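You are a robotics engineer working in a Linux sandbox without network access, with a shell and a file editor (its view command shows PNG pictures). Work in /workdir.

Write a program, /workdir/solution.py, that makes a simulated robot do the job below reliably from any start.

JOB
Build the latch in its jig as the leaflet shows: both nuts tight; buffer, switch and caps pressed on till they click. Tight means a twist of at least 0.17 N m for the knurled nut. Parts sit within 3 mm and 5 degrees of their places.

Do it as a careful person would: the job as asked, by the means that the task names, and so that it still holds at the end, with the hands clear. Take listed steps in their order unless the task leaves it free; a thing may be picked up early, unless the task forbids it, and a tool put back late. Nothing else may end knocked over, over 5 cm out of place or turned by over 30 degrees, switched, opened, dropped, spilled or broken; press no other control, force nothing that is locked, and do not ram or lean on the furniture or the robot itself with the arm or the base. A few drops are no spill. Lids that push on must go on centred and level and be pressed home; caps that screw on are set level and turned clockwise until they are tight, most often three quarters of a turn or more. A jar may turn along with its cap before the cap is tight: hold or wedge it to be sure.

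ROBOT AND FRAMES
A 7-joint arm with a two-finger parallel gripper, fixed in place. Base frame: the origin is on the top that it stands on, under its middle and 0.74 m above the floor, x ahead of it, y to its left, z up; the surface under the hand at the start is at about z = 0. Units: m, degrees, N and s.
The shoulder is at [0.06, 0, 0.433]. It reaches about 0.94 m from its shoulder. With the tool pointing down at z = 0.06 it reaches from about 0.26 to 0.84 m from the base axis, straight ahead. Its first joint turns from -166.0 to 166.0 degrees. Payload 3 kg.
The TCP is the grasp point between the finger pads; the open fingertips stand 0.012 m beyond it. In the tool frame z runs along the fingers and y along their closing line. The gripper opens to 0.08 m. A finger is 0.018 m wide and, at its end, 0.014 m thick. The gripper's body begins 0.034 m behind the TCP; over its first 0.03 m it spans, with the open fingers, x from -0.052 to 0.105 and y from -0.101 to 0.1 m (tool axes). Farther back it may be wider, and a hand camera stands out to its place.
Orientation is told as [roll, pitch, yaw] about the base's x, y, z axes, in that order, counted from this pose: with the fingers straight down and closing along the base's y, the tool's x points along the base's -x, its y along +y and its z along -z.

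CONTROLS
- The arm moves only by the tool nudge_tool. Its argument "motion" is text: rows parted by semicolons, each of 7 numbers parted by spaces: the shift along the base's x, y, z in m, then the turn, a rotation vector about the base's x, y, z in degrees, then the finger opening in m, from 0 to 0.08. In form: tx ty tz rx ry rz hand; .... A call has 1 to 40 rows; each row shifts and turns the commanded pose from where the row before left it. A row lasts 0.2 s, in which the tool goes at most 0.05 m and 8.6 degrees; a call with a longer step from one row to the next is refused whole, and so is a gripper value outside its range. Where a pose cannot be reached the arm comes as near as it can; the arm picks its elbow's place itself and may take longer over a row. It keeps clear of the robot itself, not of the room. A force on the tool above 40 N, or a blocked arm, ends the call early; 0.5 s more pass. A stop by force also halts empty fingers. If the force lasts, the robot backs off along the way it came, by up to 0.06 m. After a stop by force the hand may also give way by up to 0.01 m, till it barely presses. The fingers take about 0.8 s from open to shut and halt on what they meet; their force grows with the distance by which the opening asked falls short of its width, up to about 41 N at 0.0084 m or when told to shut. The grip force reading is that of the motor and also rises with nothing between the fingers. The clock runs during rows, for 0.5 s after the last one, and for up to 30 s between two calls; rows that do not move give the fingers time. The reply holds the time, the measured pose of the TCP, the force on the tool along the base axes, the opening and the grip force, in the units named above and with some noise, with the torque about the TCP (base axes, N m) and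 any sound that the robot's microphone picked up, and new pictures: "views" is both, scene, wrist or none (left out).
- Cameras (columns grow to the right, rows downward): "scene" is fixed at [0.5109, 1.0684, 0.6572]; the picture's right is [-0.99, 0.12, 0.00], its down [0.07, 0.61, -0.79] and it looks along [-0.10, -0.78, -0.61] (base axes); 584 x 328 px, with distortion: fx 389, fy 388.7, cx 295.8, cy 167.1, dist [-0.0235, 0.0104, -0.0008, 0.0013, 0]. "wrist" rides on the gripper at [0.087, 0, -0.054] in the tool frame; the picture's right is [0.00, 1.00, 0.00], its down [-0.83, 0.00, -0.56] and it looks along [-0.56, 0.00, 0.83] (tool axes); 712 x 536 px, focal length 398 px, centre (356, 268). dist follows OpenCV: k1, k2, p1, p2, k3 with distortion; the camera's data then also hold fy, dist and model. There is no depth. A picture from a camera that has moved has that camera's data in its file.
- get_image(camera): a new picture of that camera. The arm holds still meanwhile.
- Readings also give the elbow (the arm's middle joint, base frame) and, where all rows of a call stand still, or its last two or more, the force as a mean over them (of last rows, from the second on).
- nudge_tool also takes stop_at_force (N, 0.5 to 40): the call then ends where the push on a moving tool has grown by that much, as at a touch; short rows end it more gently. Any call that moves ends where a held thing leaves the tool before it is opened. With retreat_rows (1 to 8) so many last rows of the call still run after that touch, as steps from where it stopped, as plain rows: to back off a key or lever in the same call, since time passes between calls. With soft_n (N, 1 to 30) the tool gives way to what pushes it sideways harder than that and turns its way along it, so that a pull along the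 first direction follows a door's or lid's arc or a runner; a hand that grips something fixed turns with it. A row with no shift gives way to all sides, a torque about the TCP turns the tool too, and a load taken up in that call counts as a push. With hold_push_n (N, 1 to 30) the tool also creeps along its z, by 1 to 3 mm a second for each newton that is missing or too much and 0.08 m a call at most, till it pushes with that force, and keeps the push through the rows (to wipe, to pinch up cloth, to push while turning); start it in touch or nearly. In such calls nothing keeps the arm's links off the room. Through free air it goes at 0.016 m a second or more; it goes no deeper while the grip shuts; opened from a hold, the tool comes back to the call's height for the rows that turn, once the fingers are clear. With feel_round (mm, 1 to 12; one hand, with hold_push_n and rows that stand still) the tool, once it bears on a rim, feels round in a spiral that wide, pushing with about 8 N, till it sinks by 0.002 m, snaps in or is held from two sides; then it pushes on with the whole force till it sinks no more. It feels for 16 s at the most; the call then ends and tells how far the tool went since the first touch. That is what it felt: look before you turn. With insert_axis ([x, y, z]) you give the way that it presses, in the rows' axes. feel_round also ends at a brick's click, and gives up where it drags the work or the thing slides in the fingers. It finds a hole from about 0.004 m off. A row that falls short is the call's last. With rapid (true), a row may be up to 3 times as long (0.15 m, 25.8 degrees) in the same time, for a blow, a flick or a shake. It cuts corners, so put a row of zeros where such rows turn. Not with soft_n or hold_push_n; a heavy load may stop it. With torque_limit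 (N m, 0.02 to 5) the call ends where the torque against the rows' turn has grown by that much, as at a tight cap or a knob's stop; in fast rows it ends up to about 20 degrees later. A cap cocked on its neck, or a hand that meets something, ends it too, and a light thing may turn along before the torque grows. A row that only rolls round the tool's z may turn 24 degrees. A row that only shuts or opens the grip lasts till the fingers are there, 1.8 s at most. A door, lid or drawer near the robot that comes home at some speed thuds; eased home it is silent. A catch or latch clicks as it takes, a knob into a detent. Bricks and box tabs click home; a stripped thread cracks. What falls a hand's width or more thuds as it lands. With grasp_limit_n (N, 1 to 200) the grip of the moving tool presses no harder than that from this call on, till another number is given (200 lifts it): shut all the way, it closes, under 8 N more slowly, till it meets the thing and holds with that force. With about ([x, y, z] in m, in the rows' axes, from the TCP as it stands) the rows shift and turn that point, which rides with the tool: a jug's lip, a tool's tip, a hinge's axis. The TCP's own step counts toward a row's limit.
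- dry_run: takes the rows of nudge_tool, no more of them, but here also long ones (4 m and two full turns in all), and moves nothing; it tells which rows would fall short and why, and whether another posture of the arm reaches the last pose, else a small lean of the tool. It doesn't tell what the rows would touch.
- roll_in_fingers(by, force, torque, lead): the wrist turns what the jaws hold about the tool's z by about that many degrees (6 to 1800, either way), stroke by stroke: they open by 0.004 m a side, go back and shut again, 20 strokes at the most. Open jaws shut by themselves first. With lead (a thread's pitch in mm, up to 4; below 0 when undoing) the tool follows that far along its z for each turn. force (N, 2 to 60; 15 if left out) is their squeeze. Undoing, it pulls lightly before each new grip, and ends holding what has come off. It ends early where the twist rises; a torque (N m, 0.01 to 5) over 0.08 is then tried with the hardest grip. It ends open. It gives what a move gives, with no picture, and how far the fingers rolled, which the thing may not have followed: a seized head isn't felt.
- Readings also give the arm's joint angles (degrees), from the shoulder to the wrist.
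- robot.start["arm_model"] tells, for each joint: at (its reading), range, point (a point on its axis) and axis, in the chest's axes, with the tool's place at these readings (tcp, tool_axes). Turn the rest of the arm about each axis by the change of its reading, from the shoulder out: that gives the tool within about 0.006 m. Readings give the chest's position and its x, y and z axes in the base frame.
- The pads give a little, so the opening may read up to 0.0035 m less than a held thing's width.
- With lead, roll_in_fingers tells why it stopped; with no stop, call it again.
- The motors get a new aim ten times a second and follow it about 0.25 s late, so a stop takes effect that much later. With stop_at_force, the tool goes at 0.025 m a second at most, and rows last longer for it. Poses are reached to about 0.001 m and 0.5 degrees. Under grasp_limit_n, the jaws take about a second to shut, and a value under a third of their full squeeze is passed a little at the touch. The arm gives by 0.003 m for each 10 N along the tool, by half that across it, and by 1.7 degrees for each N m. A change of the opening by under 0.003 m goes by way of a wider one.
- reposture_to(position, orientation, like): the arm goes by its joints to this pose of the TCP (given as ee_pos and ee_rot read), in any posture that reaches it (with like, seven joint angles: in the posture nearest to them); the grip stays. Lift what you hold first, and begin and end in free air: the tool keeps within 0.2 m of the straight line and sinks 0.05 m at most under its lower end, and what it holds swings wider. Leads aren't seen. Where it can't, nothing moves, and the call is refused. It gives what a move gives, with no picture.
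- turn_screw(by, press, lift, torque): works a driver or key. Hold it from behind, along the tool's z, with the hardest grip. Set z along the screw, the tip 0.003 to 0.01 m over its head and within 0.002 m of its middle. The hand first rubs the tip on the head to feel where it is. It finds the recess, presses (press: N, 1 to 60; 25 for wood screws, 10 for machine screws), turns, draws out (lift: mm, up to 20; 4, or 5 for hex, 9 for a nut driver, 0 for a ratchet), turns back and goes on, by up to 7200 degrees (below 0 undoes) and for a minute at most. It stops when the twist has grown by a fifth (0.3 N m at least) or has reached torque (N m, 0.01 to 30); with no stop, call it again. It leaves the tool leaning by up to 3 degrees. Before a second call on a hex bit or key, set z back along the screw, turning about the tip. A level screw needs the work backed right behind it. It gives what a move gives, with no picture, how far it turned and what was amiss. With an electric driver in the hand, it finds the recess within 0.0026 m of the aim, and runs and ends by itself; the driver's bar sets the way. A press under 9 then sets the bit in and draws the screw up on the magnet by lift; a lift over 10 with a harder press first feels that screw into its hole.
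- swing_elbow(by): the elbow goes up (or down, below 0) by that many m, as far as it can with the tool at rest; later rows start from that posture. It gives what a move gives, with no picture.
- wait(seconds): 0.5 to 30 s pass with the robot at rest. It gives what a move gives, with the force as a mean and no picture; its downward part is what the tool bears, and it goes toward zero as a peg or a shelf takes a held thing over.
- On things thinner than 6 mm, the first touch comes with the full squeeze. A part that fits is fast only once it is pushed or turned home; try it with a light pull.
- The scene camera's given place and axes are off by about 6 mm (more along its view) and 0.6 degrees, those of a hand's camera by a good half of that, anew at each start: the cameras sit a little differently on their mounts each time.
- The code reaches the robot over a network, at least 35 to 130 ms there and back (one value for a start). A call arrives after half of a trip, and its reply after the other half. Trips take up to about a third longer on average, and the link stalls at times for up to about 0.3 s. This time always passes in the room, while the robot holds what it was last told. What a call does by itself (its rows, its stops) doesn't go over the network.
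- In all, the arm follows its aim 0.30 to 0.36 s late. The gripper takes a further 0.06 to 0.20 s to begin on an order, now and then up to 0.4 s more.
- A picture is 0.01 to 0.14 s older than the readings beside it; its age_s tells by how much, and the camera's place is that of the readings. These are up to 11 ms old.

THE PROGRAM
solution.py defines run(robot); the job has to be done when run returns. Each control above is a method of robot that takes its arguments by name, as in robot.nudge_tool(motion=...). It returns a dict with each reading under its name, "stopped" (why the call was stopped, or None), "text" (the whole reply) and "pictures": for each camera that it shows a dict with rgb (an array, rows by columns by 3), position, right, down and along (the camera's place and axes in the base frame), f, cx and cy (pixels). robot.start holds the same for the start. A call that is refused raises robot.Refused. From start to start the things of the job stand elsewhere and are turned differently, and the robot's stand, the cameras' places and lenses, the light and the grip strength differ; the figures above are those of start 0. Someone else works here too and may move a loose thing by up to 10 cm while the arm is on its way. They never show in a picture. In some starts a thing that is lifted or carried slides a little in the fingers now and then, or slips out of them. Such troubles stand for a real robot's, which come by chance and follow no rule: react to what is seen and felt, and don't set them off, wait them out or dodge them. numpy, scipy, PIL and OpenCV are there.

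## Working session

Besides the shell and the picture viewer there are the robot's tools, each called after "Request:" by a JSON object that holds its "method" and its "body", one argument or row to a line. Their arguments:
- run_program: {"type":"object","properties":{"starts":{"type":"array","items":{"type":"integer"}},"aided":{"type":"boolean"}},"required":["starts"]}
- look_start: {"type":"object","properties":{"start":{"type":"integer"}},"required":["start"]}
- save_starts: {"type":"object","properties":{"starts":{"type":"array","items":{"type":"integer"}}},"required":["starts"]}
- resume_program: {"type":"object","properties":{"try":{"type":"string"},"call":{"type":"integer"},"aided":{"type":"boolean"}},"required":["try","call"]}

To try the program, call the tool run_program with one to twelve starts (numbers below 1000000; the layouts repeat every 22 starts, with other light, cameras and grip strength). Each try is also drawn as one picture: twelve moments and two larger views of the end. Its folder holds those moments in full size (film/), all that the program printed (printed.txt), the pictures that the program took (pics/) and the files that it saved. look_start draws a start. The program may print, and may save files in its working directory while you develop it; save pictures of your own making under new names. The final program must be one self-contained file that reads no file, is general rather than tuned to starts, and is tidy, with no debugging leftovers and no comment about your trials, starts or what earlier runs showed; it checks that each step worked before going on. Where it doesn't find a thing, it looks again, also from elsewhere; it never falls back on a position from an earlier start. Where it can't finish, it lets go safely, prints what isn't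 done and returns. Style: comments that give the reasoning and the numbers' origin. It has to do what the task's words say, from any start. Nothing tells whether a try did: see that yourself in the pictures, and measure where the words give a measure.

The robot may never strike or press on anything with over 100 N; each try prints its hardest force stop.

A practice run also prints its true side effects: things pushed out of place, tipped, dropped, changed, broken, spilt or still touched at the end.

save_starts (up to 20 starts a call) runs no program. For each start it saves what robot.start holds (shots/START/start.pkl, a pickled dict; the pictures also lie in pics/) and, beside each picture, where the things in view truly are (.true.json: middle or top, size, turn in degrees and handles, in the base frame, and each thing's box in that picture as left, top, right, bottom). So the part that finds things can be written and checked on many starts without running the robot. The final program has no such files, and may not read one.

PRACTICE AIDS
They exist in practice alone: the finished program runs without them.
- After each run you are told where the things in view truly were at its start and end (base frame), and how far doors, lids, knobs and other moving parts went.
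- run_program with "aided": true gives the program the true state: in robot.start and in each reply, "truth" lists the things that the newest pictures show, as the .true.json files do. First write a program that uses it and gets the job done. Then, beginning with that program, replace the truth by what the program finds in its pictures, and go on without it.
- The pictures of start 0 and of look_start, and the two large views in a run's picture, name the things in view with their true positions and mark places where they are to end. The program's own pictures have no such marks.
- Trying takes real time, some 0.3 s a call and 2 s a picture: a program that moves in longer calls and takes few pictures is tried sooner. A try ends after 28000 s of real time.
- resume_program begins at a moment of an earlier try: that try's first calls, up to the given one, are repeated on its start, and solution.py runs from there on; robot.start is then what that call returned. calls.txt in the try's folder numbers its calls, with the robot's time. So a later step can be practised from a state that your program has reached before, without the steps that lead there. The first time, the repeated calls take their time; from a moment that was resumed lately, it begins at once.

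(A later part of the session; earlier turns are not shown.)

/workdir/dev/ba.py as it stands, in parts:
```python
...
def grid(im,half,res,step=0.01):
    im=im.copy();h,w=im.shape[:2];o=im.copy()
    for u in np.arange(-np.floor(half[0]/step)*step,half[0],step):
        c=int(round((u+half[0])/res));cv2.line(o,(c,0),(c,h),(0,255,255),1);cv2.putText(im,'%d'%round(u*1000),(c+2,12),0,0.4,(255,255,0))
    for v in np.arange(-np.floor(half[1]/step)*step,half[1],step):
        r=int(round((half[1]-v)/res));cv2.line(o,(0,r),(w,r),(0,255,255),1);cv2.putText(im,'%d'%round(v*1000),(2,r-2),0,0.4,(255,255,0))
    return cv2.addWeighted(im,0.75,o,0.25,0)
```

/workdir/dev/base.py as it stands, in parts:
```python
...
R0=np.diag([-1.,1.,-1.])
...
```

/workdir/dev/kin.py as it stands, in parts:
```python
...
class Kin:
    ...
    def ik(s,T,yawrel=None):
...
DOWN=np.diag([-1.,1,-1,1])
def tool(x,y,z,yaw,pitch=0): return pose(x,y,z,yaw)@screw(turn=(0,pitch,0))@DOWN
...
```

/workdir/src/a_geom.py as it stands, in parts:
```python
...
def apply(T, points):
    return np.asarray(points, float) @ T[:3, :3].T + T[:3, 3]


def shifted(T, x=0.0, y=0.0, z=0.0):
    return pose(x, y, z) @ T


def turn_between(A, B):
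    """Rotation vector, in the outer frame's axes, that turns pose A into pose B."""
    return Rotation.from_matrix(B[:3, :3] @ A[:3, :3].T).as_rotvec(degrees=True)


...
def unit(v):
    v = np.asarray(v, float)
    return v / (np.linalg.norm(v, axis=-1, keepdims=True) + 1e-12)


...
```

```bash
cd /workdir; cat > dev/ex.py <<'EOF'
import pickle
CAMP=np.array([86.7,0,-54.1]); AL=np.array([-0.562,0,0.827])
log=[]
def rpy(T): return Rotation.from_matrix((T@DOWN)[:3,:3]).as_euler('xyz',degrees=True).tolist()
def rep(robot,K,T):
    q,e=K.ik(T)
    try: r=robot.reposture_to(position=(T[:3,3]/1000).tolist(),orientation=rpy(T),like=q.tolist())
    except robot.Refused as ex: print('refused',ex); return None
    print(np.round(T[:3,3]),round(e,1),np.round(q),r['ee_pos'],r['joint angles'],r['stopped'],r['time'])
    return r
def snap(robot,name):
    r=robot.wait(seconds=0.5); q=robot.get_image(camera='wrist')
    log.append(dict(name=name,pic=q['pictures']['wrist'],ee_pos=r['ee_pos'],ee_rot=r['ee_rot'],q=r['joint angles'],w=r['grip_width']))
def look(robot,K,name,c,d,yaw,pitch=0):
    T=tool(0,0,0,yaw,pitch);T[:3,3]=np.array(c)-T[:3,:3]@(AL*d+CAMP)
    if rep(robot,K,shifted(T,z=70)) and rep(robot,K,T): snap(robot,name); rep(robot,K,shifted(T,z=70))
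EOF
(cat src/a_geom.py; sed -n '3,/^if __name__/p' dev/kin.py | head -n -1; cat dev/ex.py; cat <<'EOF'
def run(robot):
    K=Kin(robot.start)
    rep(robot,K,tool(400,0,330,0)); rep(robot,K,tool(450,300,200,30))
    for name,c,vs in [('buffer',[607,530,8],[(0,0),(90,0),(170,25),(40,-35)]),('cap',[559,445,8],[(0,0),(90,0),(170,25),(40,-35)]),('sleeve',[654,429,10],[(0,0),(90,0),(170,25),(0,-35)]),('bush',[711,427,10],[(0,0),(90,0),(170,25),(50,-35)]),
        ('spring',[399,403,4],[(0,0),(90,0),(170,25),(60,-35)]),('back',[457,548,15],[(81,-30),(-9,-30),(30,-30)]),('jig',[480,296,25],[(45,-25),(80,-25)]),('switch',[405,137,8],[(104,-30),(-30,-30),(-76,0),(-76,-30)]),('nut',[442,86,8],[(-30,0),(60,0),(150,25),(0,-35)])]:
        for yaw,pitch in vs: look(robot,K,name,c,125 if name not in('back','jig') else 150,yaw,pitch)
    rep(robot,K,tool(450,470,150,40))
    for w in (0.08,0.05,0.03,0.015,0.0):
        robot.nudge_tool(motion='0 0 0 0 0 0 %f'%w); snap(robot,'fing')
    pickle.dump(log,open('views1.pkl','wb'))
    rep(robot,K,tool(350,0,150,0))
    for m in ['-0.17 0 -0.13 0 30 0 0.03','-0.17 0 -0.13 0 45 0 0.03','-0.17 0 -0.13 0 15 0 0.03','-0.12 0 -0.13 0 0 0 0.03','-0.08 0 -0.13 0 0 0 0.03','-0.23 0 -0.13 0 30 0 0.03','0.55 0 -0.13 0 -30 0 0.03','0.55 0 -0.13 0 0 0 0.03','0.1 0 -0.2 0 0 0 0.03']:
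        print(m,robot.dry_run(motion=m))
EOF
) > solution.py
```

```text
(no output)
```

Request:
{"method": "run_program", "body": {
  "starts": [0],
  "aided": true
}}

```text
start 0: the program ran to its end; ended at 247 s after 190 calls; force stops 0; side effects: none; picture: runs/006_start0/film.png
truly, at the start (base frame, m): back plate middle [0.457, 0.548, 0.019], turned -99.0 degrees; forked claw middle [0.63, 0.275, 0.005], turned 109.0 degrees; pawl middle [0.362, 0.32, 0.014], turned 72.0 degrees; flanged bush middle [0.711, 0.427, 0.01], turned 153.0 degrees; coil spring middle [0.399, 0.403, 0.004], turned 165.0 degrees; spacer sleeve middle [0.346, 0.387, 0.01], turned 52.0 degrees; flanged bush middle [0.495, 0.191, 0.01], turned -69.0 degrees; coil spring middle [0.255, 0.319, 0.004], turned 179.0 degrees; spacer sleeve middle [0.654, 0.429, 0.01], turned 69.0 degrees; cover plate middle [0.259, 0.149, 0.01], turned -121.0 degrees; release lever middle [0.263, -0.15, 0.011], turned 120.0 degrees; rubber buffer middle [0.607, 0.53, 0.008], turned 52.0 degrees; sensor switch middle [0.405, 0.137, 0.008], turned -166.0 degrees; knurled nut middle [0.442, 0.086, 0.008], turned -173.0 degrees; push cap middle [0.559, 0.445, 0.007], turned -55.0 degrees; knurled nut middle [0.388, 0.001, 0.008], turned -128.0 degrees
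truly, at the end (base frame, m): back plate middle [0.457, 0.548, 0.019], turned -99.0 degrees; forked claw middle [0.63, 0.275, 0.005], turned 109.0 degrees; pawl middle [0.362, 0.32, 0.014], turned 72.0 degrees; flanged bush middle [0.711, 0.427, 0.01], turned 153.0 degrees; coil spring middle [0.399, 0.403, 0.004], turned 165.0 degrees; spacer sleeve middle [0.346, 0.387, 0.01], turned 52.0 degrees; flanged bush middle [0.495, 0.191, 0.01], turned -69.0 degrees; coil spring middle [0.255, 0.319, 0.004], turned 179.0 degrees; spacer sleeve middle [0.654, 0.429, 0.01], turned 69.0 degrees; cover plate middle [0.259, 0.149, 0.01], turned -121.0 degrees; release lever middle [0.263, -0.15, 0.011], turned 120.0 degrees; rubber buffer middle [0.607, 0.53, 0.008], turned 52.0 degrees; sensor switch middle [0.405, 0.137, 0.008], turned -166.0 degrees; knurled nut middle [0.442, 0.086, 0.008], turned -173.0 degrees; push cap middle [0.559, 0.445, 0.007], turned -55.0 degrees; knurled nut middle [0.388, 0.001, 0.008], turned -128.0 degrees
, 0.001, 0.008], 'size': [0.025, 0.025, 0.015], 'yaw': -128.0, 'tilt': 0, 'foot_top_z': [0.0, 0.015]}], 'pictures': {}}
0.1 0 -0.2 0 0 0 0.03 {'stopped': None, 'text': 'every row is in reach', 'every row is in reach': '', 'truth': [{'name': 'back plate', 'centre': [0.457, 0.548, 0.019], 'size': [0.146, 0.058, 0.037], 'yaw': -99.0, 'tilt': 0, 'foot_top_z': [0.0, 0.037]}, {'name': 'forked claw', 'centre': [0.63, 0.275, 0.005], 'size': [0.052, 0.043, 0.009], 'yaw': 109.0, 'tilt': 0, 'foot_top_z': [0.0, 0.009]}, {'name': 'pawl', 'centre': [0.362, 0.32, 0.014], 'size': [0.045, 0.034, 0.027], 'yaw': 72.0, 'tilt': 0, 'foot_top_z': [0.0, 0.027]}, {'name': 'flanged bush', 'centre': [0.711, 0.427, 0.01], 'size': [0.02, 0.02, 0.02], 'yaw': 153.0, 'tilt':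 0, 'foot_top_z': [0.0, 0.02]}, {'name': 'coil spring', 'centre': [0.399, 0.403, 0.004], 'size': [0.019, 0.019, 0.009], 'yaw': 165.0, 'tilt': 0, 'foot_top_z': [0.0, 0.009]}, {'name': 'spacer sleeve', 'centre': [0.346, 0.387, 0.01], 'size': [0.014, 0.014, 0.02], 'yaw': 52.0, 'tilt': 0, 'foot_top_z': [0.0, 0.02]}, {'name': 'flanged bush', 'centre': [0.495, 0.191, 0.01], 'size': [0.02, 0.02, 0.02], 'yaw': -69.0, 'tilt': 0, 'foot_top_z': [0.0, 0.02]}, {'name': 'coil spring', 'centre': [0.255, 0.319, 0.004], 'size': [0.019, 0.019, 0.009], 'yaw': 179.0, 'tilt': 0, 'foot_top_z': [0.0, 0.009]}, {'name': 'spacer sleeve', 'centre': [0.654, 0.429, 0.01], 'size': [0.014, 0.014, 0.02], 'yaw': 69.0, 'tilt': 0, 'foot_top_z': [0.0, 0.02]}, {'name': 'cover plate', 'centre': [0.259, 0.149, 0.01], 'size': [0.146, 0.058, 0.02], 'yaw': -121.0, 'tilt': 0, 'foot_top_z': [0.0, 0.02]}, {'name': 'release lever', 'centre': [0.263, -0.15, 0.011], 'size': [0.051, 0.061, 0.021], 'yaw': 120.0, 'tilt': 0, 'foot_top_z': [0.0, 0.021]}, {'name': 'rubber buffer', 'centre': [0.607, 0.53, 0.008], 'size': [0.014, 0.014, 0.015], 'yaw': 52.0, 'tilt': 0, 'foot_top_z': [0.0, 0.015]}, {'name': 'sensor switch', 'centre': [0.405, 0.137, 0.008], 'size': [0.024, 0.013, 0.016], 'yaw': -166.0, 'tilt': 0, 'foot_top_z': [0.0, 0.016]}, {'name': 'knurled nut', 'centre': [0.442, 0.086, 0.008], 'size': [0.025, 0.025, 0.015], 'yaw': -173.0, 'tilt': 0, 'foot_top_z': [0.0, 0.015]}, {'name': 'push cap', 'centre': [0.559, 0.445, 0.007], 'size': [0.016, 0.016, 0.014], 'yaw': -55.0, 'tilt': 0, 'foot_top_z': [0.0, 0.015]}, {'name': 'knurled nut', 'centre': [0.388, 0.001, 0.008], 'size': [0.025, 0.025, 0.015], 'yaw': -128.0, 'tilt': 0, 'foot_top_z': [0.0, 0.015]}], 'pictures': {}}
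```

```bash
cd /workdir; sed -n '1,5p;60,63p' runs/006_start0/printed.txt | cut -c1-200; grep -c refused runs/006_start0/printed.txt; tail -9 runs/006_start0/printed.txt | sed "s/'truth'.*//" | cut -c1-330; python3 -c "
import sys; sys.path.insert(0,'dev')
from ba import *
L=pickle.load(open('runs/006_start0/views1.pkl','rb'));x=np.load('dev/cal0.npy')
print([(i,l['name']) for i,l in enumerate(L)])
def crop(i,s=58): return cv2.resize(cv2.getRectSubPix(L[i]['pic']['rgb'],(2*s,2*s),(354,255)),(232,232),interpolation=cv2.INTER_CUBIC)
rows=[np.vstack([crop(i) for i,l in enumerate(L) if l['name']==n]) for n in ('buffer','cap','sleeve','bush','spring','switch','nut')]
cv2.imwrite('/tmp/a.png',np.hstack(rows)[...,::-1])
b=[l['pic']['rgb'] for l in L if l['name']=='back'];j=[l['pic']['rgb'] for l in L if l['name']=='jig'];f=[l['pic']['rgb'] for l in L if l['name']=='fing']
g=lambda a:(255*(a/255)**0.6).astype(np.uint8)
z=lambda a,k=2:cv2.resize(a,None,fx=k,fy=k,interpolation=cv2.INTER_CUBIC)
cv2.imwrite('/tmp/b.png',np.vstack([z(g(b[1][150:350,100:620]),2),z(g(f[0][370:536,60:580]),2),z(g(f[2][370:536,100:620]),2)])[...,::-1])
"
```

```text
[400.   0. 330.] 0.0 [ -0. -28.   0. 163.  -0.  45.  -0.] [0.4003, 0.0002, 0.3296] [0.0, -28.4, 0.1, 163.5, -0.1, 44.8, 0.1] None 1.6
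[450. 300. 200.] 0.0 [ 38.  15.   0. 139.  -0.  26.   8.] [0.4501, 0.3, 0.2] [36.7, 15.2, 0.8, 138.7, -0.7, 26.4, 8.1] None 3.7
[623. 530. 127.] 0.0 [43. 66.  0. 58. -0. 55. 43.] [0.6237, 0.5301, 0.1271] [44.1, 66.7, -1.5, 57.5, 1.8, 56.1, 42.4] None 6.9
[623. 530.  57.] 0.1 [43. 77.  0. 49. -0. 54. 43.] [0.624, 0.5304, 0.0572] [43.9, 77.6, -1.3, 47.8, 1.7, 54.8, 42.5] None 8.1
[623. 530. 127.] 0.0 [43. 66.  0. 58. -0. 55. 43.] [0.6233, 0.5296, 0.1268] [44.0, 66.2, -1.3, 58.6, 1.6, 55.3, 42.5] None 10.4
[392. 390.  54.] 80.7 [ 44.  51.   0. 138. -13. -31.  -3.] [0.391, 0.3905, 0.0535] [-28.7, 81.2, 54.6, 127.8, -146.0, 35.9, 69.7] None 125.7
[392. 390. 124.] 42.4 [ 44.  38.   0. 145. -15. -31.  -1.] [0.392, 0.3903, 0.1236] [-34.5, 76.9, 62.5, 135.0, -136.2, 39.0, 63.8] None 128.0
[452. 516. 147.] 0.0 [  56.   39.    0.  110.   79.   12. -100.] [0.4517, 0.516, 0.1468] [54.0, 39.5, 2.7, 110.6, 77.0, 10.8, -99.4] None 133.9
[452. 516.  77.] 0.0 [  57.   50.    0.  103.   91.   12. -112.] [0.4519, 0.5154, 0.077] [55.1, 49.6, 1.7, 102.9, 90.1, 10.9, -112.5] None 135.1
1
-0.17 0 -0.13 0 30 0 0.03 {'stopped': None, 'text': "would fall short: row 1 (row 1: the arm would meet the robot's body; short by 0.079 m and 11.0 degrees; no clear posture reaches the last pose from here; it does with the tool turned by [-18.0, 21.0, 11.0] degrees about the base axes)", 'would fall short': "row 1 (row 1: the a
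-0.17 0 -0.13 0 45 0 0.03 {'stopped': None, 'text': "would fall short: row 1 (row 1: the arm would meet the robot's body; short by 0.031 m and 7.0 degrees; no clear posture reaches the last pose from here; it does with the tool turned by [-8.0, 11.0, 7.0] degrees about the base axes)", 'would fall short': "row 1 (row 1: the arm 
-0.17 0 -0.13 0 15 0 0.03 {'stopped': None, 'text': "would fall short: row 1 (row 1: the arm would meet the robot's body; short by 0.115 m and 8.0 degrees; no clear posture reaches the last pose from here)", 'would fall short': "row 1 (row 1: the arm would meet the robot's body; short by 0.115 m and 8.0 degrees; no clear posture
-0.12 0 -0.13 0 0 0 0.03 {'stopped': None, 'text': "would fall short: row 1 (row 1: the arm would meet the robot's body; short by 0.038 m and 0.0 degrees; no clear posture reaches the last pose from here; it does with the tool turned by [-21.0, 21.0, 0.0] degrees about the base axes)", 'would fall short': "row 1 (row 1: the arm 
-0.08 0 -0.13 0 0 0 0.03 {'stopped': None, 'text': 'every row is in reach', 'every row is in reach': '', 
-0.23 0 -0.13 0 30 0 0.03 {'stopped': None, 'text': "would fall short: row 1 (row 1: the arm would meet the robot's body; short by 0.151 m and 17.0 degrees; no clear posture reaches the last pose from here)", 'would fall short': "row 1 (row 1: the arm would meet the robot's body; short by 0.151 m and 17.0 degrees; no clear postu
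0.55 0 -0.13 0 -30 0 0.03 {'stopped': None, 'text': 'every row is in reach', 'every row is in reach': '', 
0.55 0 -0.13 0 0 0 0.03 {'stopped': None, 'text': 'would fall short: row 1 (row 1: the arm is stretched; short by 0.061 m and 0.0 degrees; no clear posture reaches the last pose from here)', 'would fall short': 'row 1 (row 1: the arm is stretched; short by 0.061 m and 0.0 degrees; no clear posture reaches the last pose from here
0.1 0 -0.2 0 0 0 0.03 {'stopped': None, 'text': 'every row is in reach', 'every row is in reach': '', 
[(0, 'buffer'), (1, 'buffer'), (2, 'buffer'), (3, 'buffer'), (4, 'cap'), (5, 'cap'), (6, 'cap'), (7, 'cap'), (8, 'sleeve'), (9, 'sleeve'), (10, 'sleeve'), (11, 'sleeve'), (12, 'bush'), (13, 'bush'), (14, 'bush'), (15, 'spring'), (16, 'spring'), (17, 'spring'), (18, 'spring'), (19, 'back'), (20, 'back'), (21, 'back'), (22, 'jig'), (23, 'jig'), (24, 'switch'), (25, 'switch'), (26, 'switch'), (27, 'switch'), (28, 'nut'), (29, 'nut'), (30, 'nut'), (31, 'nut'), (32, 'fing'), (33, 'fing'), (34, 'fing'), (35, 'fing'), (36, 'fing')]Traceback (most recent call last):
  File "<string>", line 8, in <module>
    cv2.imwrite('/tmp/a.png',np.hstack(rows)[...,::-1])
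                             ~~~~~~~~~^^^^^^
    return _nx.concatenate(arrs, 1, dtype=dtype, casting=casting)
           ~~~~~~~~~~~~~~~^^^^^^^^^^^^^^^^^^^^^^^^^^^^^^^^^^^^^^^
ValueError: all the input array dimensions except for the concatenation axis must match exactly, but along dimension 0, the array at index 0 has size 928 and the array at index 3 has size 696
```

View /tmp/a.png

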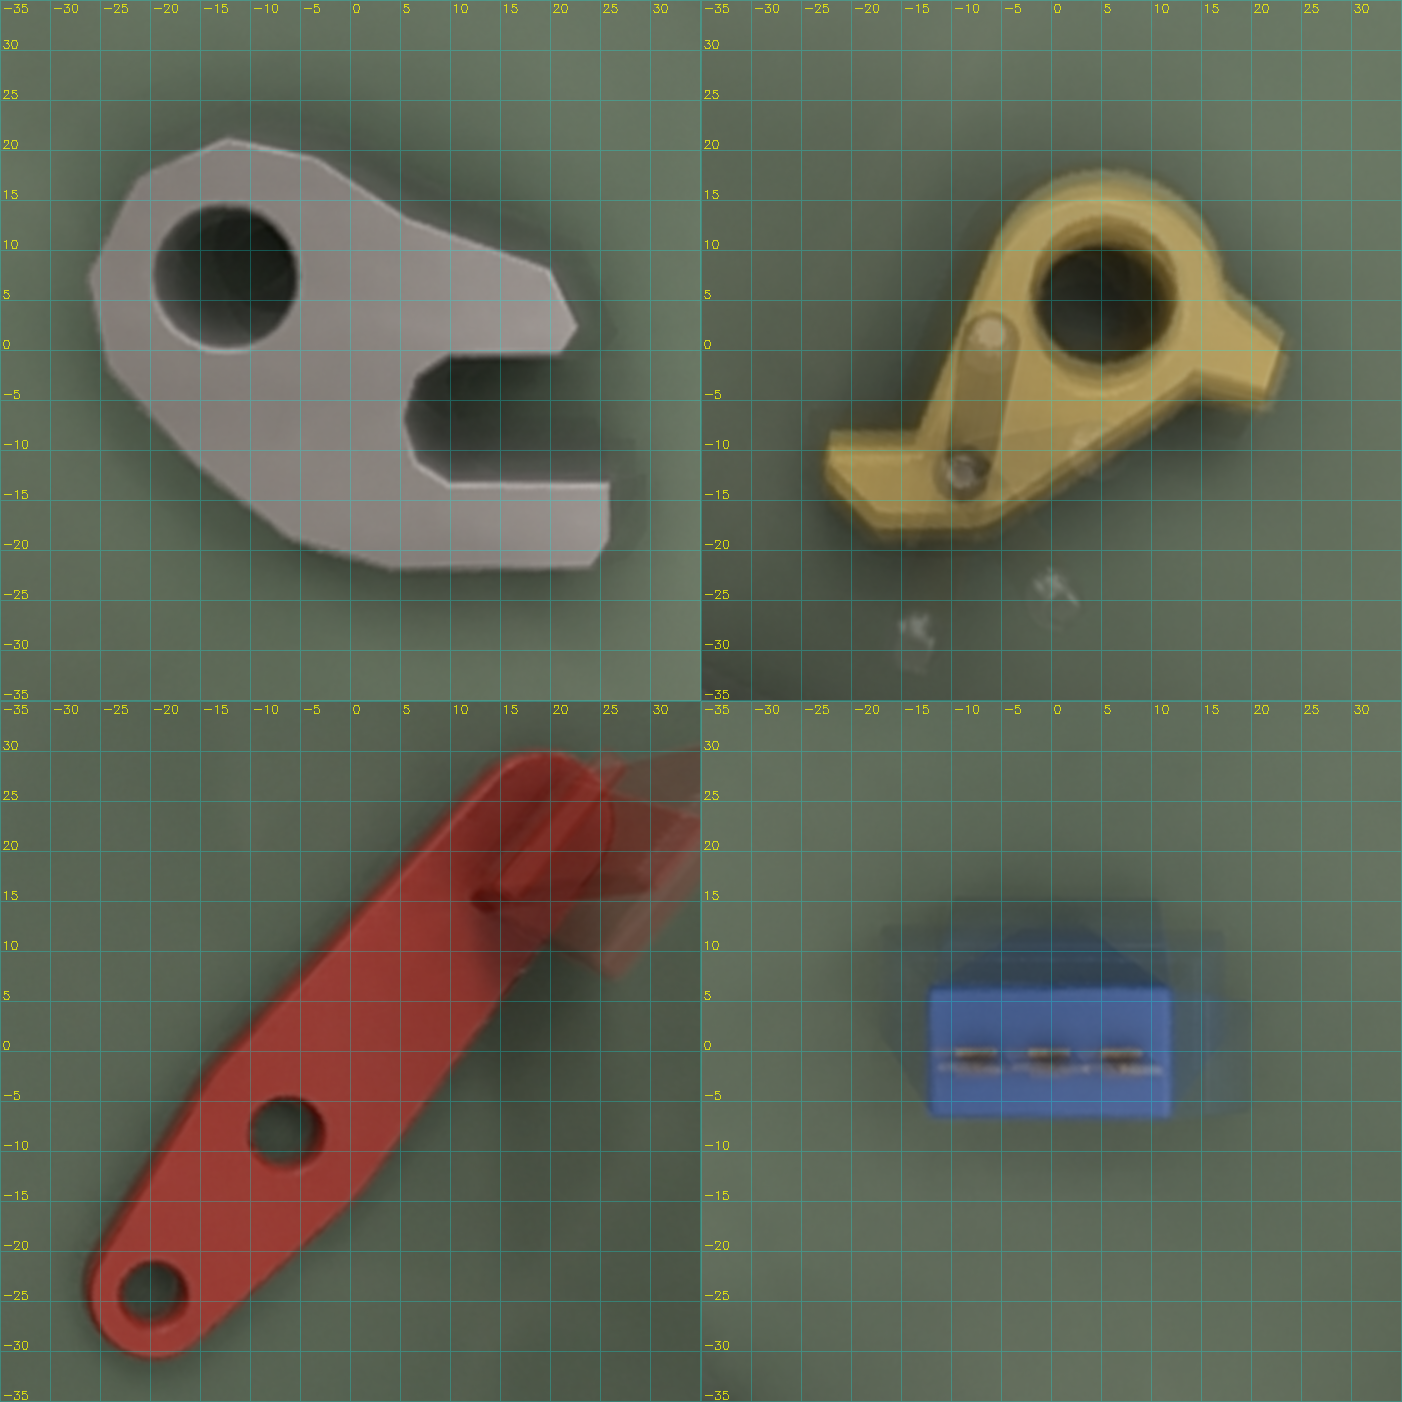

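View /tmp/b.png

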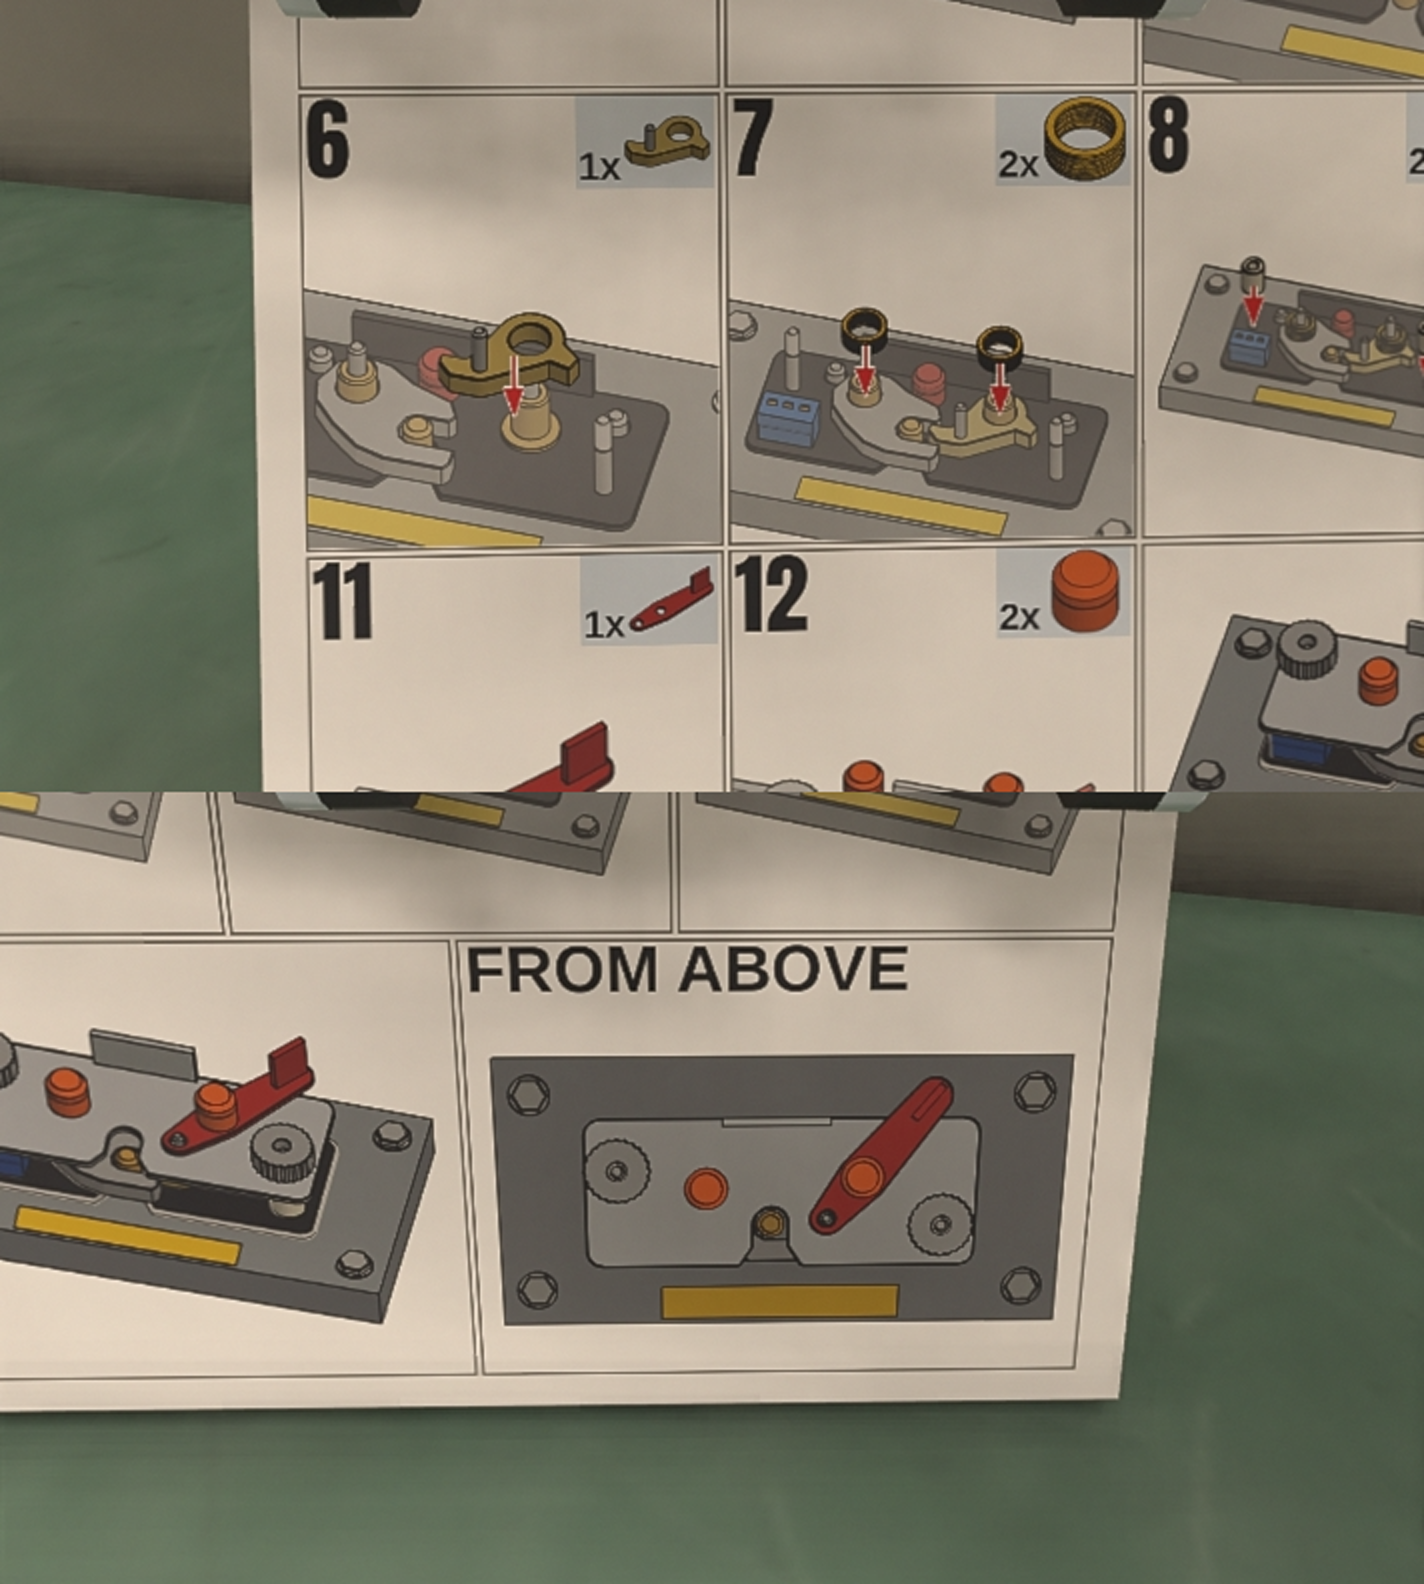

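```bash
cd /workdir; python3 -c "
import sys; sys.path.insert(0,'dev')
from ba import *
L=pickle.load(open('runs/006_start0/views1.pkl','rb'));x=np.load('dev/cal0.npy')
def crop(i,s=58): return cv2.resize(cv2.getRectSubPix(L[i]['pic']['rgb'],(2*s,2*s),(345,265)),(200,200),interpolation=cv2.INTER_CUBIC)
rows=[np.vstack(([crop(i) for i,l in enumerate(L) if l['name']==n]*2)[:4]) for n in ('buffer','cap','sleeve','bush','spring','switch','nut')]
cv2.imwrite('/tmp/a1.png',np.hstack(rows)[...,::-1])
b=[l['pic']['rgb'] for l in L if l['name']=='back'];f=[l['pic']['rgb'] for l in L if l['name']=='fing']
g=lambda a:(255*(a/255)**0.6).astype(np.uint8)
z=lambda a,k=2:cv2.resize(a,None,fx=k,fy=k,interpolation=cv2.INTER_CUBIC)
cv2.imwrite('/tmp/b1.png',np.vstack([z(g(b[1][170:360,90:610]),2),z(g(f[0][370:536,80:600]),2),z(g(f[2][370:536,80:600]),2)])[...,::-1])
" && echo ok
```

```text
ok
```

View /tmp/a1.png

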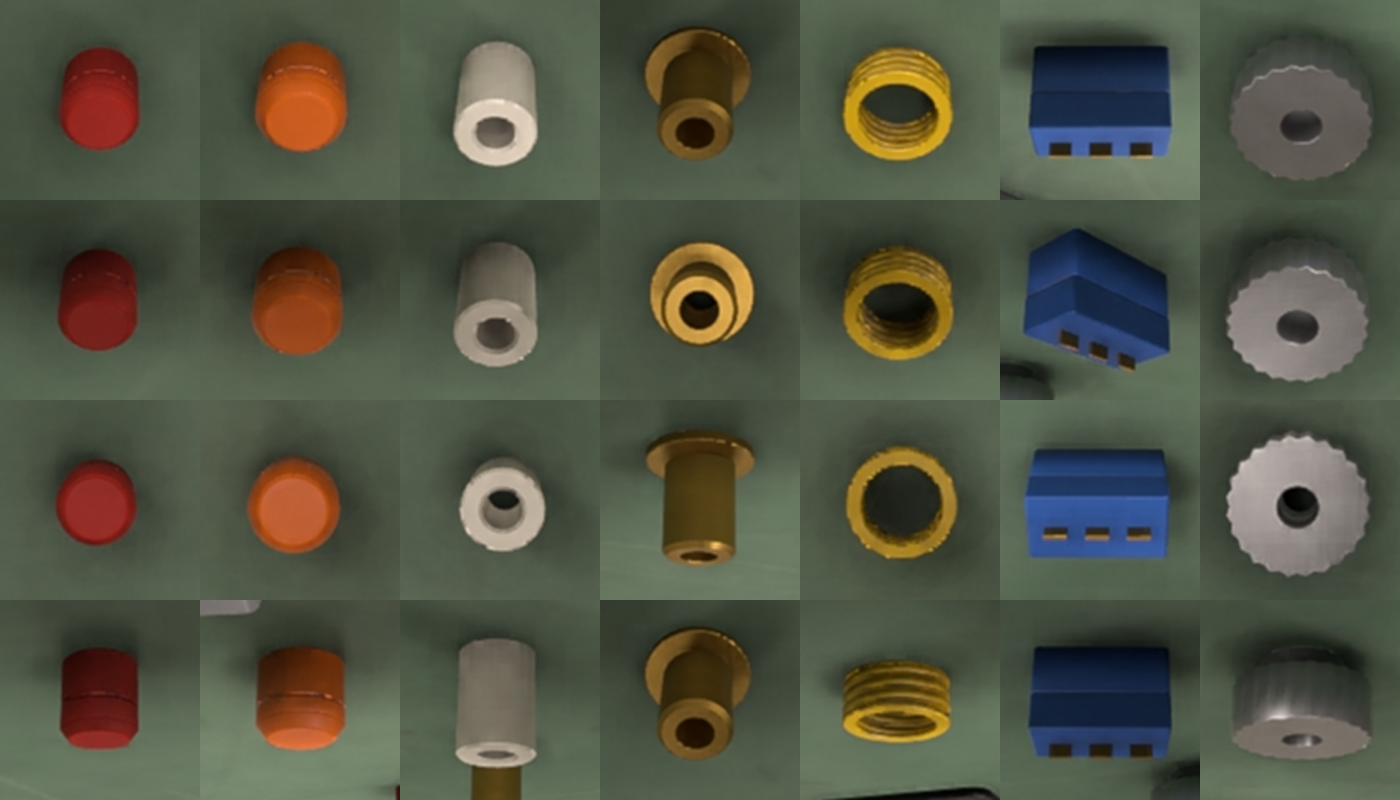

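View /tmp/b1.png

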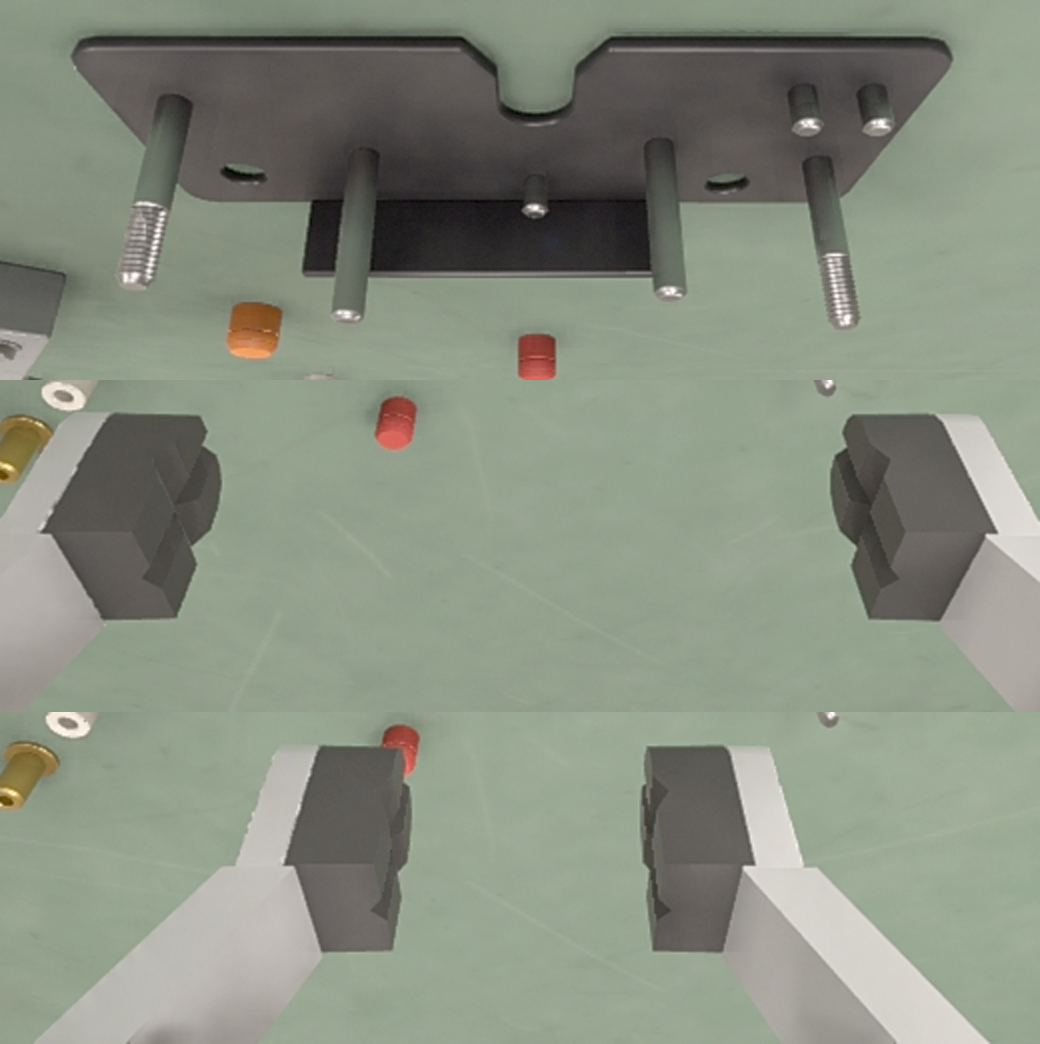

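```bash
cd /workdir; (cat src/a_geom.py; sed -n '3,/^if __name__/p' dev/kin.py | head -n -1; cat dev/ex.py; cat <<'EOF'
def run(robot):
    K=Kin(robot.start);c=robot.start['pictures']['scene']
    al=np.array(c['along']);o=np.array(c['position'])*1000
    rep(robot,K,shifted(tool(*(np.array(robot.start['ee_pos'])*1000),0),z=150))
    z=unit(np.array(c['down']))
    for a in (0,90,180,270):
        y=Rotation.from_rotvec(z*a,degrees=True).apply(al)
        T=np.eye(4);T[:3,:3]=np.array([np.cross(y,z),y,z]).T;T[:3,3]=o+al*430+z*90
        r=rep(robot,K,T)
        if r:
            r=robot.wait(seconds=0.5);log.append(dict(pic=robot.get_image(camera='scene')['pictures']['scene'],ee_pos=r['ee_pos'],ee_rot=r['ee_rot']))
    pickle.dump(log,open('hand.pkl','wb'))
EOF
) > solution.py
```

```text
(no output)
```

Request:
{"method": "run_program", "body": {
  "starts": [8]
}}

```text
start 8: the program ran to its end; ended at 25 s after 13 calls; force stops 0; side effects: none; picture: runs/007_start8/film.png
truly, at the start (base frame, m): back plate middle [0.723, 0.157, 0.019], turned -106.0 degrees; forked claw middle [0.341, 0.237, 0.005], turned -15.0 degrees; flanged bush middle [0.599, 0.088, 0.01], turned -163.0 degrees; coil spring middle [0.399, 0.168, 0.004], turned -25.0 degrees; spacer sleeve middle [0.46, 0.161, 0.01], turned 165.0 degrees; flanged bush middle [0.65, 0.233, 0.01], turned 106.0 degrees; coil spring middle [0.528, -0.045, 0.004], turned 139.0 degrees; spacer sleeve middle [0.56, 0.357, 0.01], turned -146.0 degrees; cover plate middle [0.437, -0.059, 0.01], turned 146.0 degrees; release lever middle [0.188, -0.111, 0.011], turned -177.0 degrees; rubber buffer middle [0.692, 0.258, 0.008], turned 128.0 degrees; sensor switch middle [0.596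, 0.278, 0.008], turned -49.0 degrees; push cap middle [0.63, 0.059, 0.007], turned -95.0 degrees; push cap middle [0.259, 0.081, 0.007], turned -169.0 degrees; leaflet middle [0.615, -0.202, 0.133], turned -143.0 degrees
truly, at the end (base frame, m): back plate middle [0.723, 0.157, 0.019], turned -106.0 degrees; flanged bush middle [0.65, 0.233, 0.01], turned 106.0 degrees; spacer sleeve middle [0.56, 0.357, 0.01], turned -146.0 degrees; cover plate middle [0.437, -0.059, 0.01], turned 146.0 degrees; rubber buffer middle [0.692, 0.258, 0.008], turned 128.0 degrees; sensor switch middle [0.596, 0.278, 0.008], turned -49.0 degrees
[459. 142. 406.] 0.1 [ 20. -20.   0. 144.   0.  56.  20.] [0.4586, 0.1421, 0.4061] [18.0, -19.9, 1.6, 143.7, 0.7, 56.1, 19.1] None 1.6
[625. 399. 445.] 0.0 [  35.   12.    0.  113.   88.   22. -193.] [0.6255, 0.399, 0.4447] [32.6, 11.8, 3.1, 113.1, 87.4, 21.8, -193.1] None 7.5
[625. 399. 445.] 0.0 [  35.   12.    0.  113.   88.   22. -103.] [0.6252, 0.3992, 0.4451] [32.2, 11.8, 3.5, 113.1, 87.1, 21.6, -102.8] None 11.9
[625. 399. 445.] 0.0 [ 35.  12.   0. 113.  88.  22. -13.] [0.6254, 0.3987, 0.4443] [31.9, 11.8, 3.8, 113.2, 87.0, 21.6, -12.5] None 16.4
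[625. 399. 445.] 394.4 [  36.   12.    0.  113.   87.   22. -207.] [0.6251, 0.399, 0.4449] [-34.9, 38.5, 72.1, 121.8, -19.3, -2.7, -206.2] None 23.2
```

```bash
cd /workdir; python3 -c "
import sys; sys.path.insert(0,'dev')
from ba import *
L=pickle.load(open('runs/007_start8/hand.pkl','rb'))
def view(l,ax,depth):
    c=l['pic'];R=Rot.from_euler('xyz',l['ee_rot'],degrees=True).as_matrix()@R0
    half=(0.13,0.12);res=0.0004
    U,V=np.meshgrid(np.arange(-half[0],half[0]+1e-9,res),np.arange(half[1],-half[1]-1e-9,-res))
    P=np.zeros(U.shape+(3,));P[...,ax]=U;P[...,2]=-V-0.1;P[...,1-ax]=depth
    X=P@R.T+l['ee_pos'];Rc=np.array([c['right'],c['down'],c['along']])
    K=np.array([[c['f'],0,c['cx']],[0,c['fy'],c['cy']],[0,0,1]])
    m=cv2.projectPoints((X.reshape(-1,3)-c['position'])@Rc.T,np.zeros(3),np.zeros(3),K,c['dist'])[0].reshape(U.shape+(2,)).astype(np.float32)
    return grid((255*(cv2.remap(c['rgb'],m[...,0],m[...,1],cv2.INTER_CUBIC)/255)**0.7).astype(np.uint8),half,res,0.02)
cv2.imwrite('/tmp/a2.png',np.vstack([np.hstack([view(L[0],0,0),view(L[2],0,0)]),np.hstack([view(L[1],1,0.),view(L[3],1,0.)])])[...,::-1])
" && echo ok
```

```text
ok
```

View /tmp/a2.png

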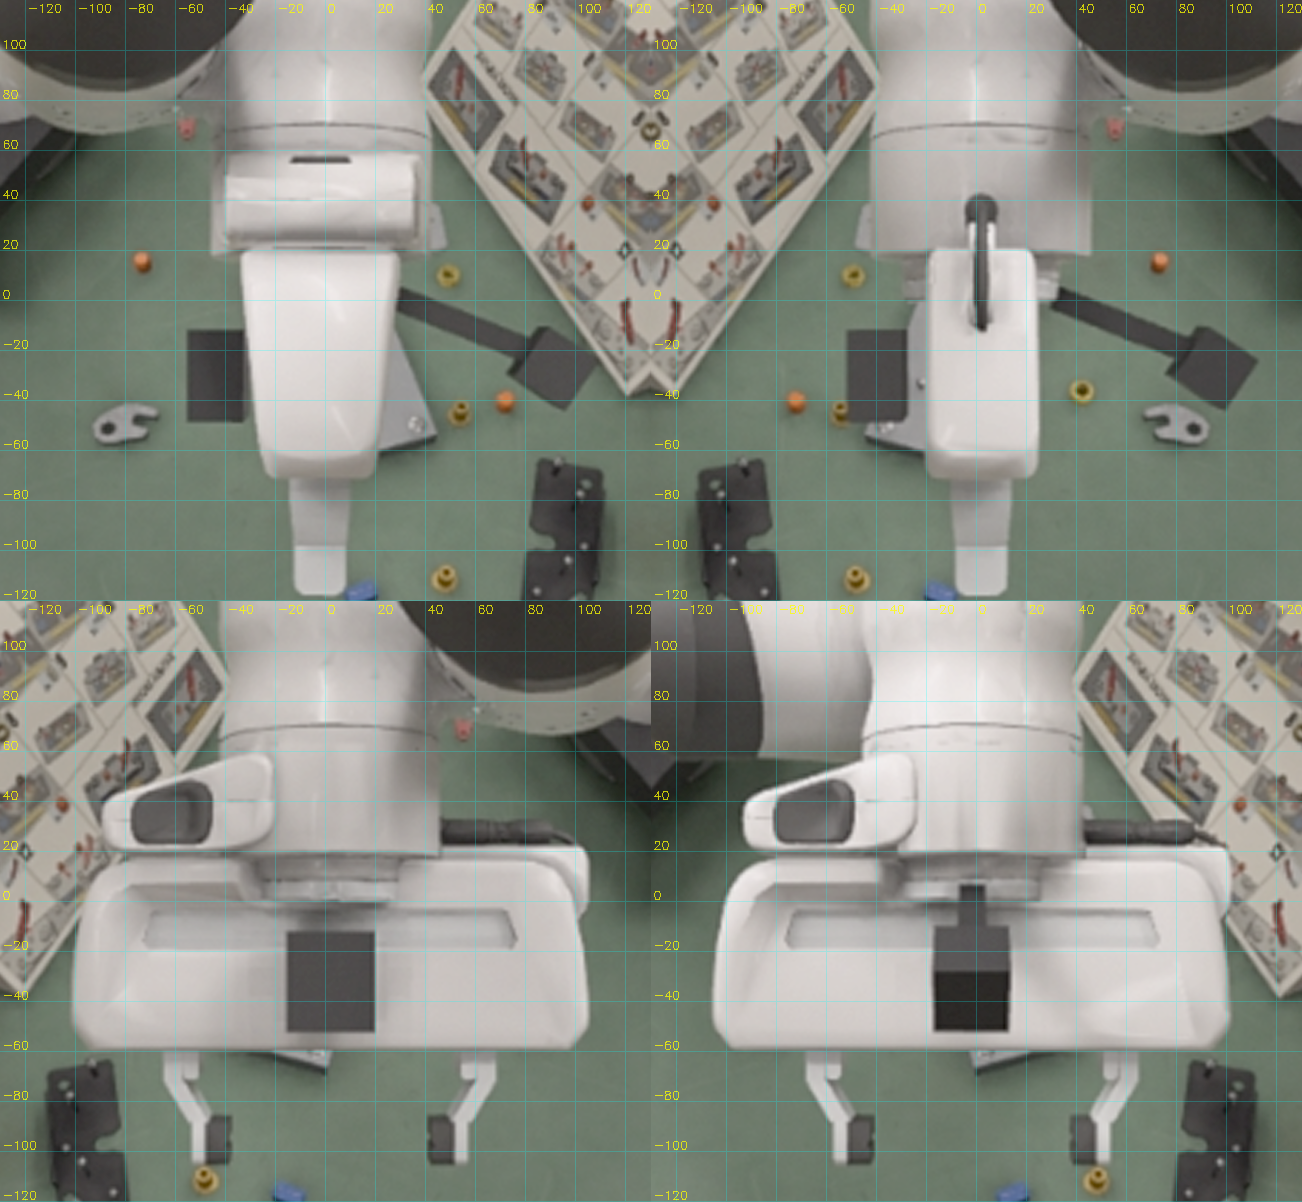

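```bash
cd /workdir; (cat src/a_geom.py; sed -n '3,/^if __name__/p' dev/kin.py | head -n -1; cat dev/ex.py; cat <<'EOF'
import time
def rows(T0,Ts,w):
    out=[]
    for T in Ts:
        out.append(' '.join('%.5f'%v for v in [*((T-T0)[:3,3]/1000),*turn_between(T0,T),w]));T0=T
    return ';'.join(out)
def run(robot):
    K=Kin(robot.start);f=open('probe.txt','w')
    for yaw,tests in [(0,[(170,z,90) for z in (30,60,88,120,150)]+[(y,15,p) for y in (0,-83,150,260) for p in (30,40,50)]),(180,[(y,15,p) for y in (0,-83,150,260) for p in (-20,-30)]+[(170,88,-90),(170,130,-90)]),(90,[(0,15,0),(170,15,0)])]:
        T0=tool(400,100,330,yaw if yaw<180 else 170);rep(robot,K,T0)
        for y,z,p in tests:
            A=tool(400,y,z,yaw,p);B=tool(100,y,z,yaw,p)
            t=time.time();r=robot.dry_run(motion=rows(T0,[A,B],0.02))
            print(yaw,y,z,p,round(time.time()-t,1),r['text'],file=f)
    f.close()
EOF
) > solution.py
```

```text
(no output)
```

Request:
{"method": "run_program", "body": {
  "starts": [8]
}}

```text
start 8: the program ran to its end; ended at 14 s after 32 calls; force stops 0; side effects: none; picture: runs/008_start8/film.png
truly, at the start (base frame, m): back plate middle [0.723, 0.157, 0.019], turned -106.0 degrees; forked claw middle [0.341, 0.237, 0.005], turned -15.0 degrees; flanged bush middle [0.599, 0.088, 0.01], turned -163.0 degrees; coil spring middle [0.399, 0.168, 0.004], turned -25.0 degrees; spacer sleeve middle [0.46, 0.161, 0.01], turned 165.0 degrees; flanged bush middle [0.65, 0.233, 0.01], turned 106.0 degrees; coil spring middle [0.528, -0.045, 0.004], turned 139.0 degrees; spacer sleeve middle [0.56, 0.357, 0.01], turned -146.0 degrees; cover plate middle [0.437, -0.059, 0.01], turned 146.0 degrees; release lever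 middle [0.188, -0.111, 0.011], turned -177.0 degrees; rubber buffer middle [0.692, 0.258, 0.008], turned 128.0 degrees; sensor switch middle [0.596, 0.278, 0.008], turned -49.0 degrees; push cap middle [0.63, 0.059, 0.007], turned -95.0 degrees; push cap middle [0.259, 0.081, 0.007], turned -169.0 degrees; leaflet middle [0.615, -0.202, 0.133], turned -143.0 degrees
truly, at the end (base frame, m): back plate middle [0.723, 0.157, 0.019], turned -106.0 degrees; forked claw middle [0.341, 0.237, 0.005], turned -15.0 degrees; pawl middle [0.297, -0.161, 0.014], turned 143.0 degrees; flanged bush middle [0.599, 0.088, 0.01], turned -163.0 degrees; coil spring middle [0.399, 0.168, 0.004], turned -25.0 degrees; spacer sleeve middle [0.46, 0.161, 0.01], turned 165.0 degrees; flanged bush middle [0.65, 0.233, 0.01], turned 106.0 degrees; coil spring middle [0.528, -0.045, 0.004], turned 139.0 degrees; spacer sleeve middle [0.56, 0.357, 0.01], turned -146.0 degrees; cover plate middle [0.437, -0.059, 0.01], turned 146.0 degrees; release lever middle [0.188, -0.111, 0.011], turned -177.0 degrees; rubber buffer middle [0.692, 0.258, 0.008], turned 128.0 degrees; sensor switch middle [0.596, 0.278, 0.008], turned -49.0 degrees; knurled nut middle [0.329, -0.089, 0.008], turned 14.0 degrees; push cap middle [0.63, 0.059, 0.007], turned -95.0 degrees; push cap middle [0.259, 0.081, 0.007], turned -169.0 degrees
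[400. 100. 330.] 0.0 [ 16. -25.   0. 161.   0.  44.  16.] [0.4, 0.0997, 0.3298] [16.6, -25.4, -0.3, 161.1, -0.2, 44.2, 16.5] None 1.6
[400. 100. 330.] 0.0 [  16.  -25.    0.  161.    0.   44. -154.] [0.3999, 0.0998, 0.33] [17.5, -25.4, -1.2, 161.1, -0.8, 44.4, -153.1] None 9.1
[400. 100. 330.] 0.0 [ 16. -25.   0. 161.   0.  44. -74.] [0.3999, 0.0998, 0.3299] [16.6, -25.4, -0.3, 161.0, -0.1, 44.4, -73.6] None 13.4
```

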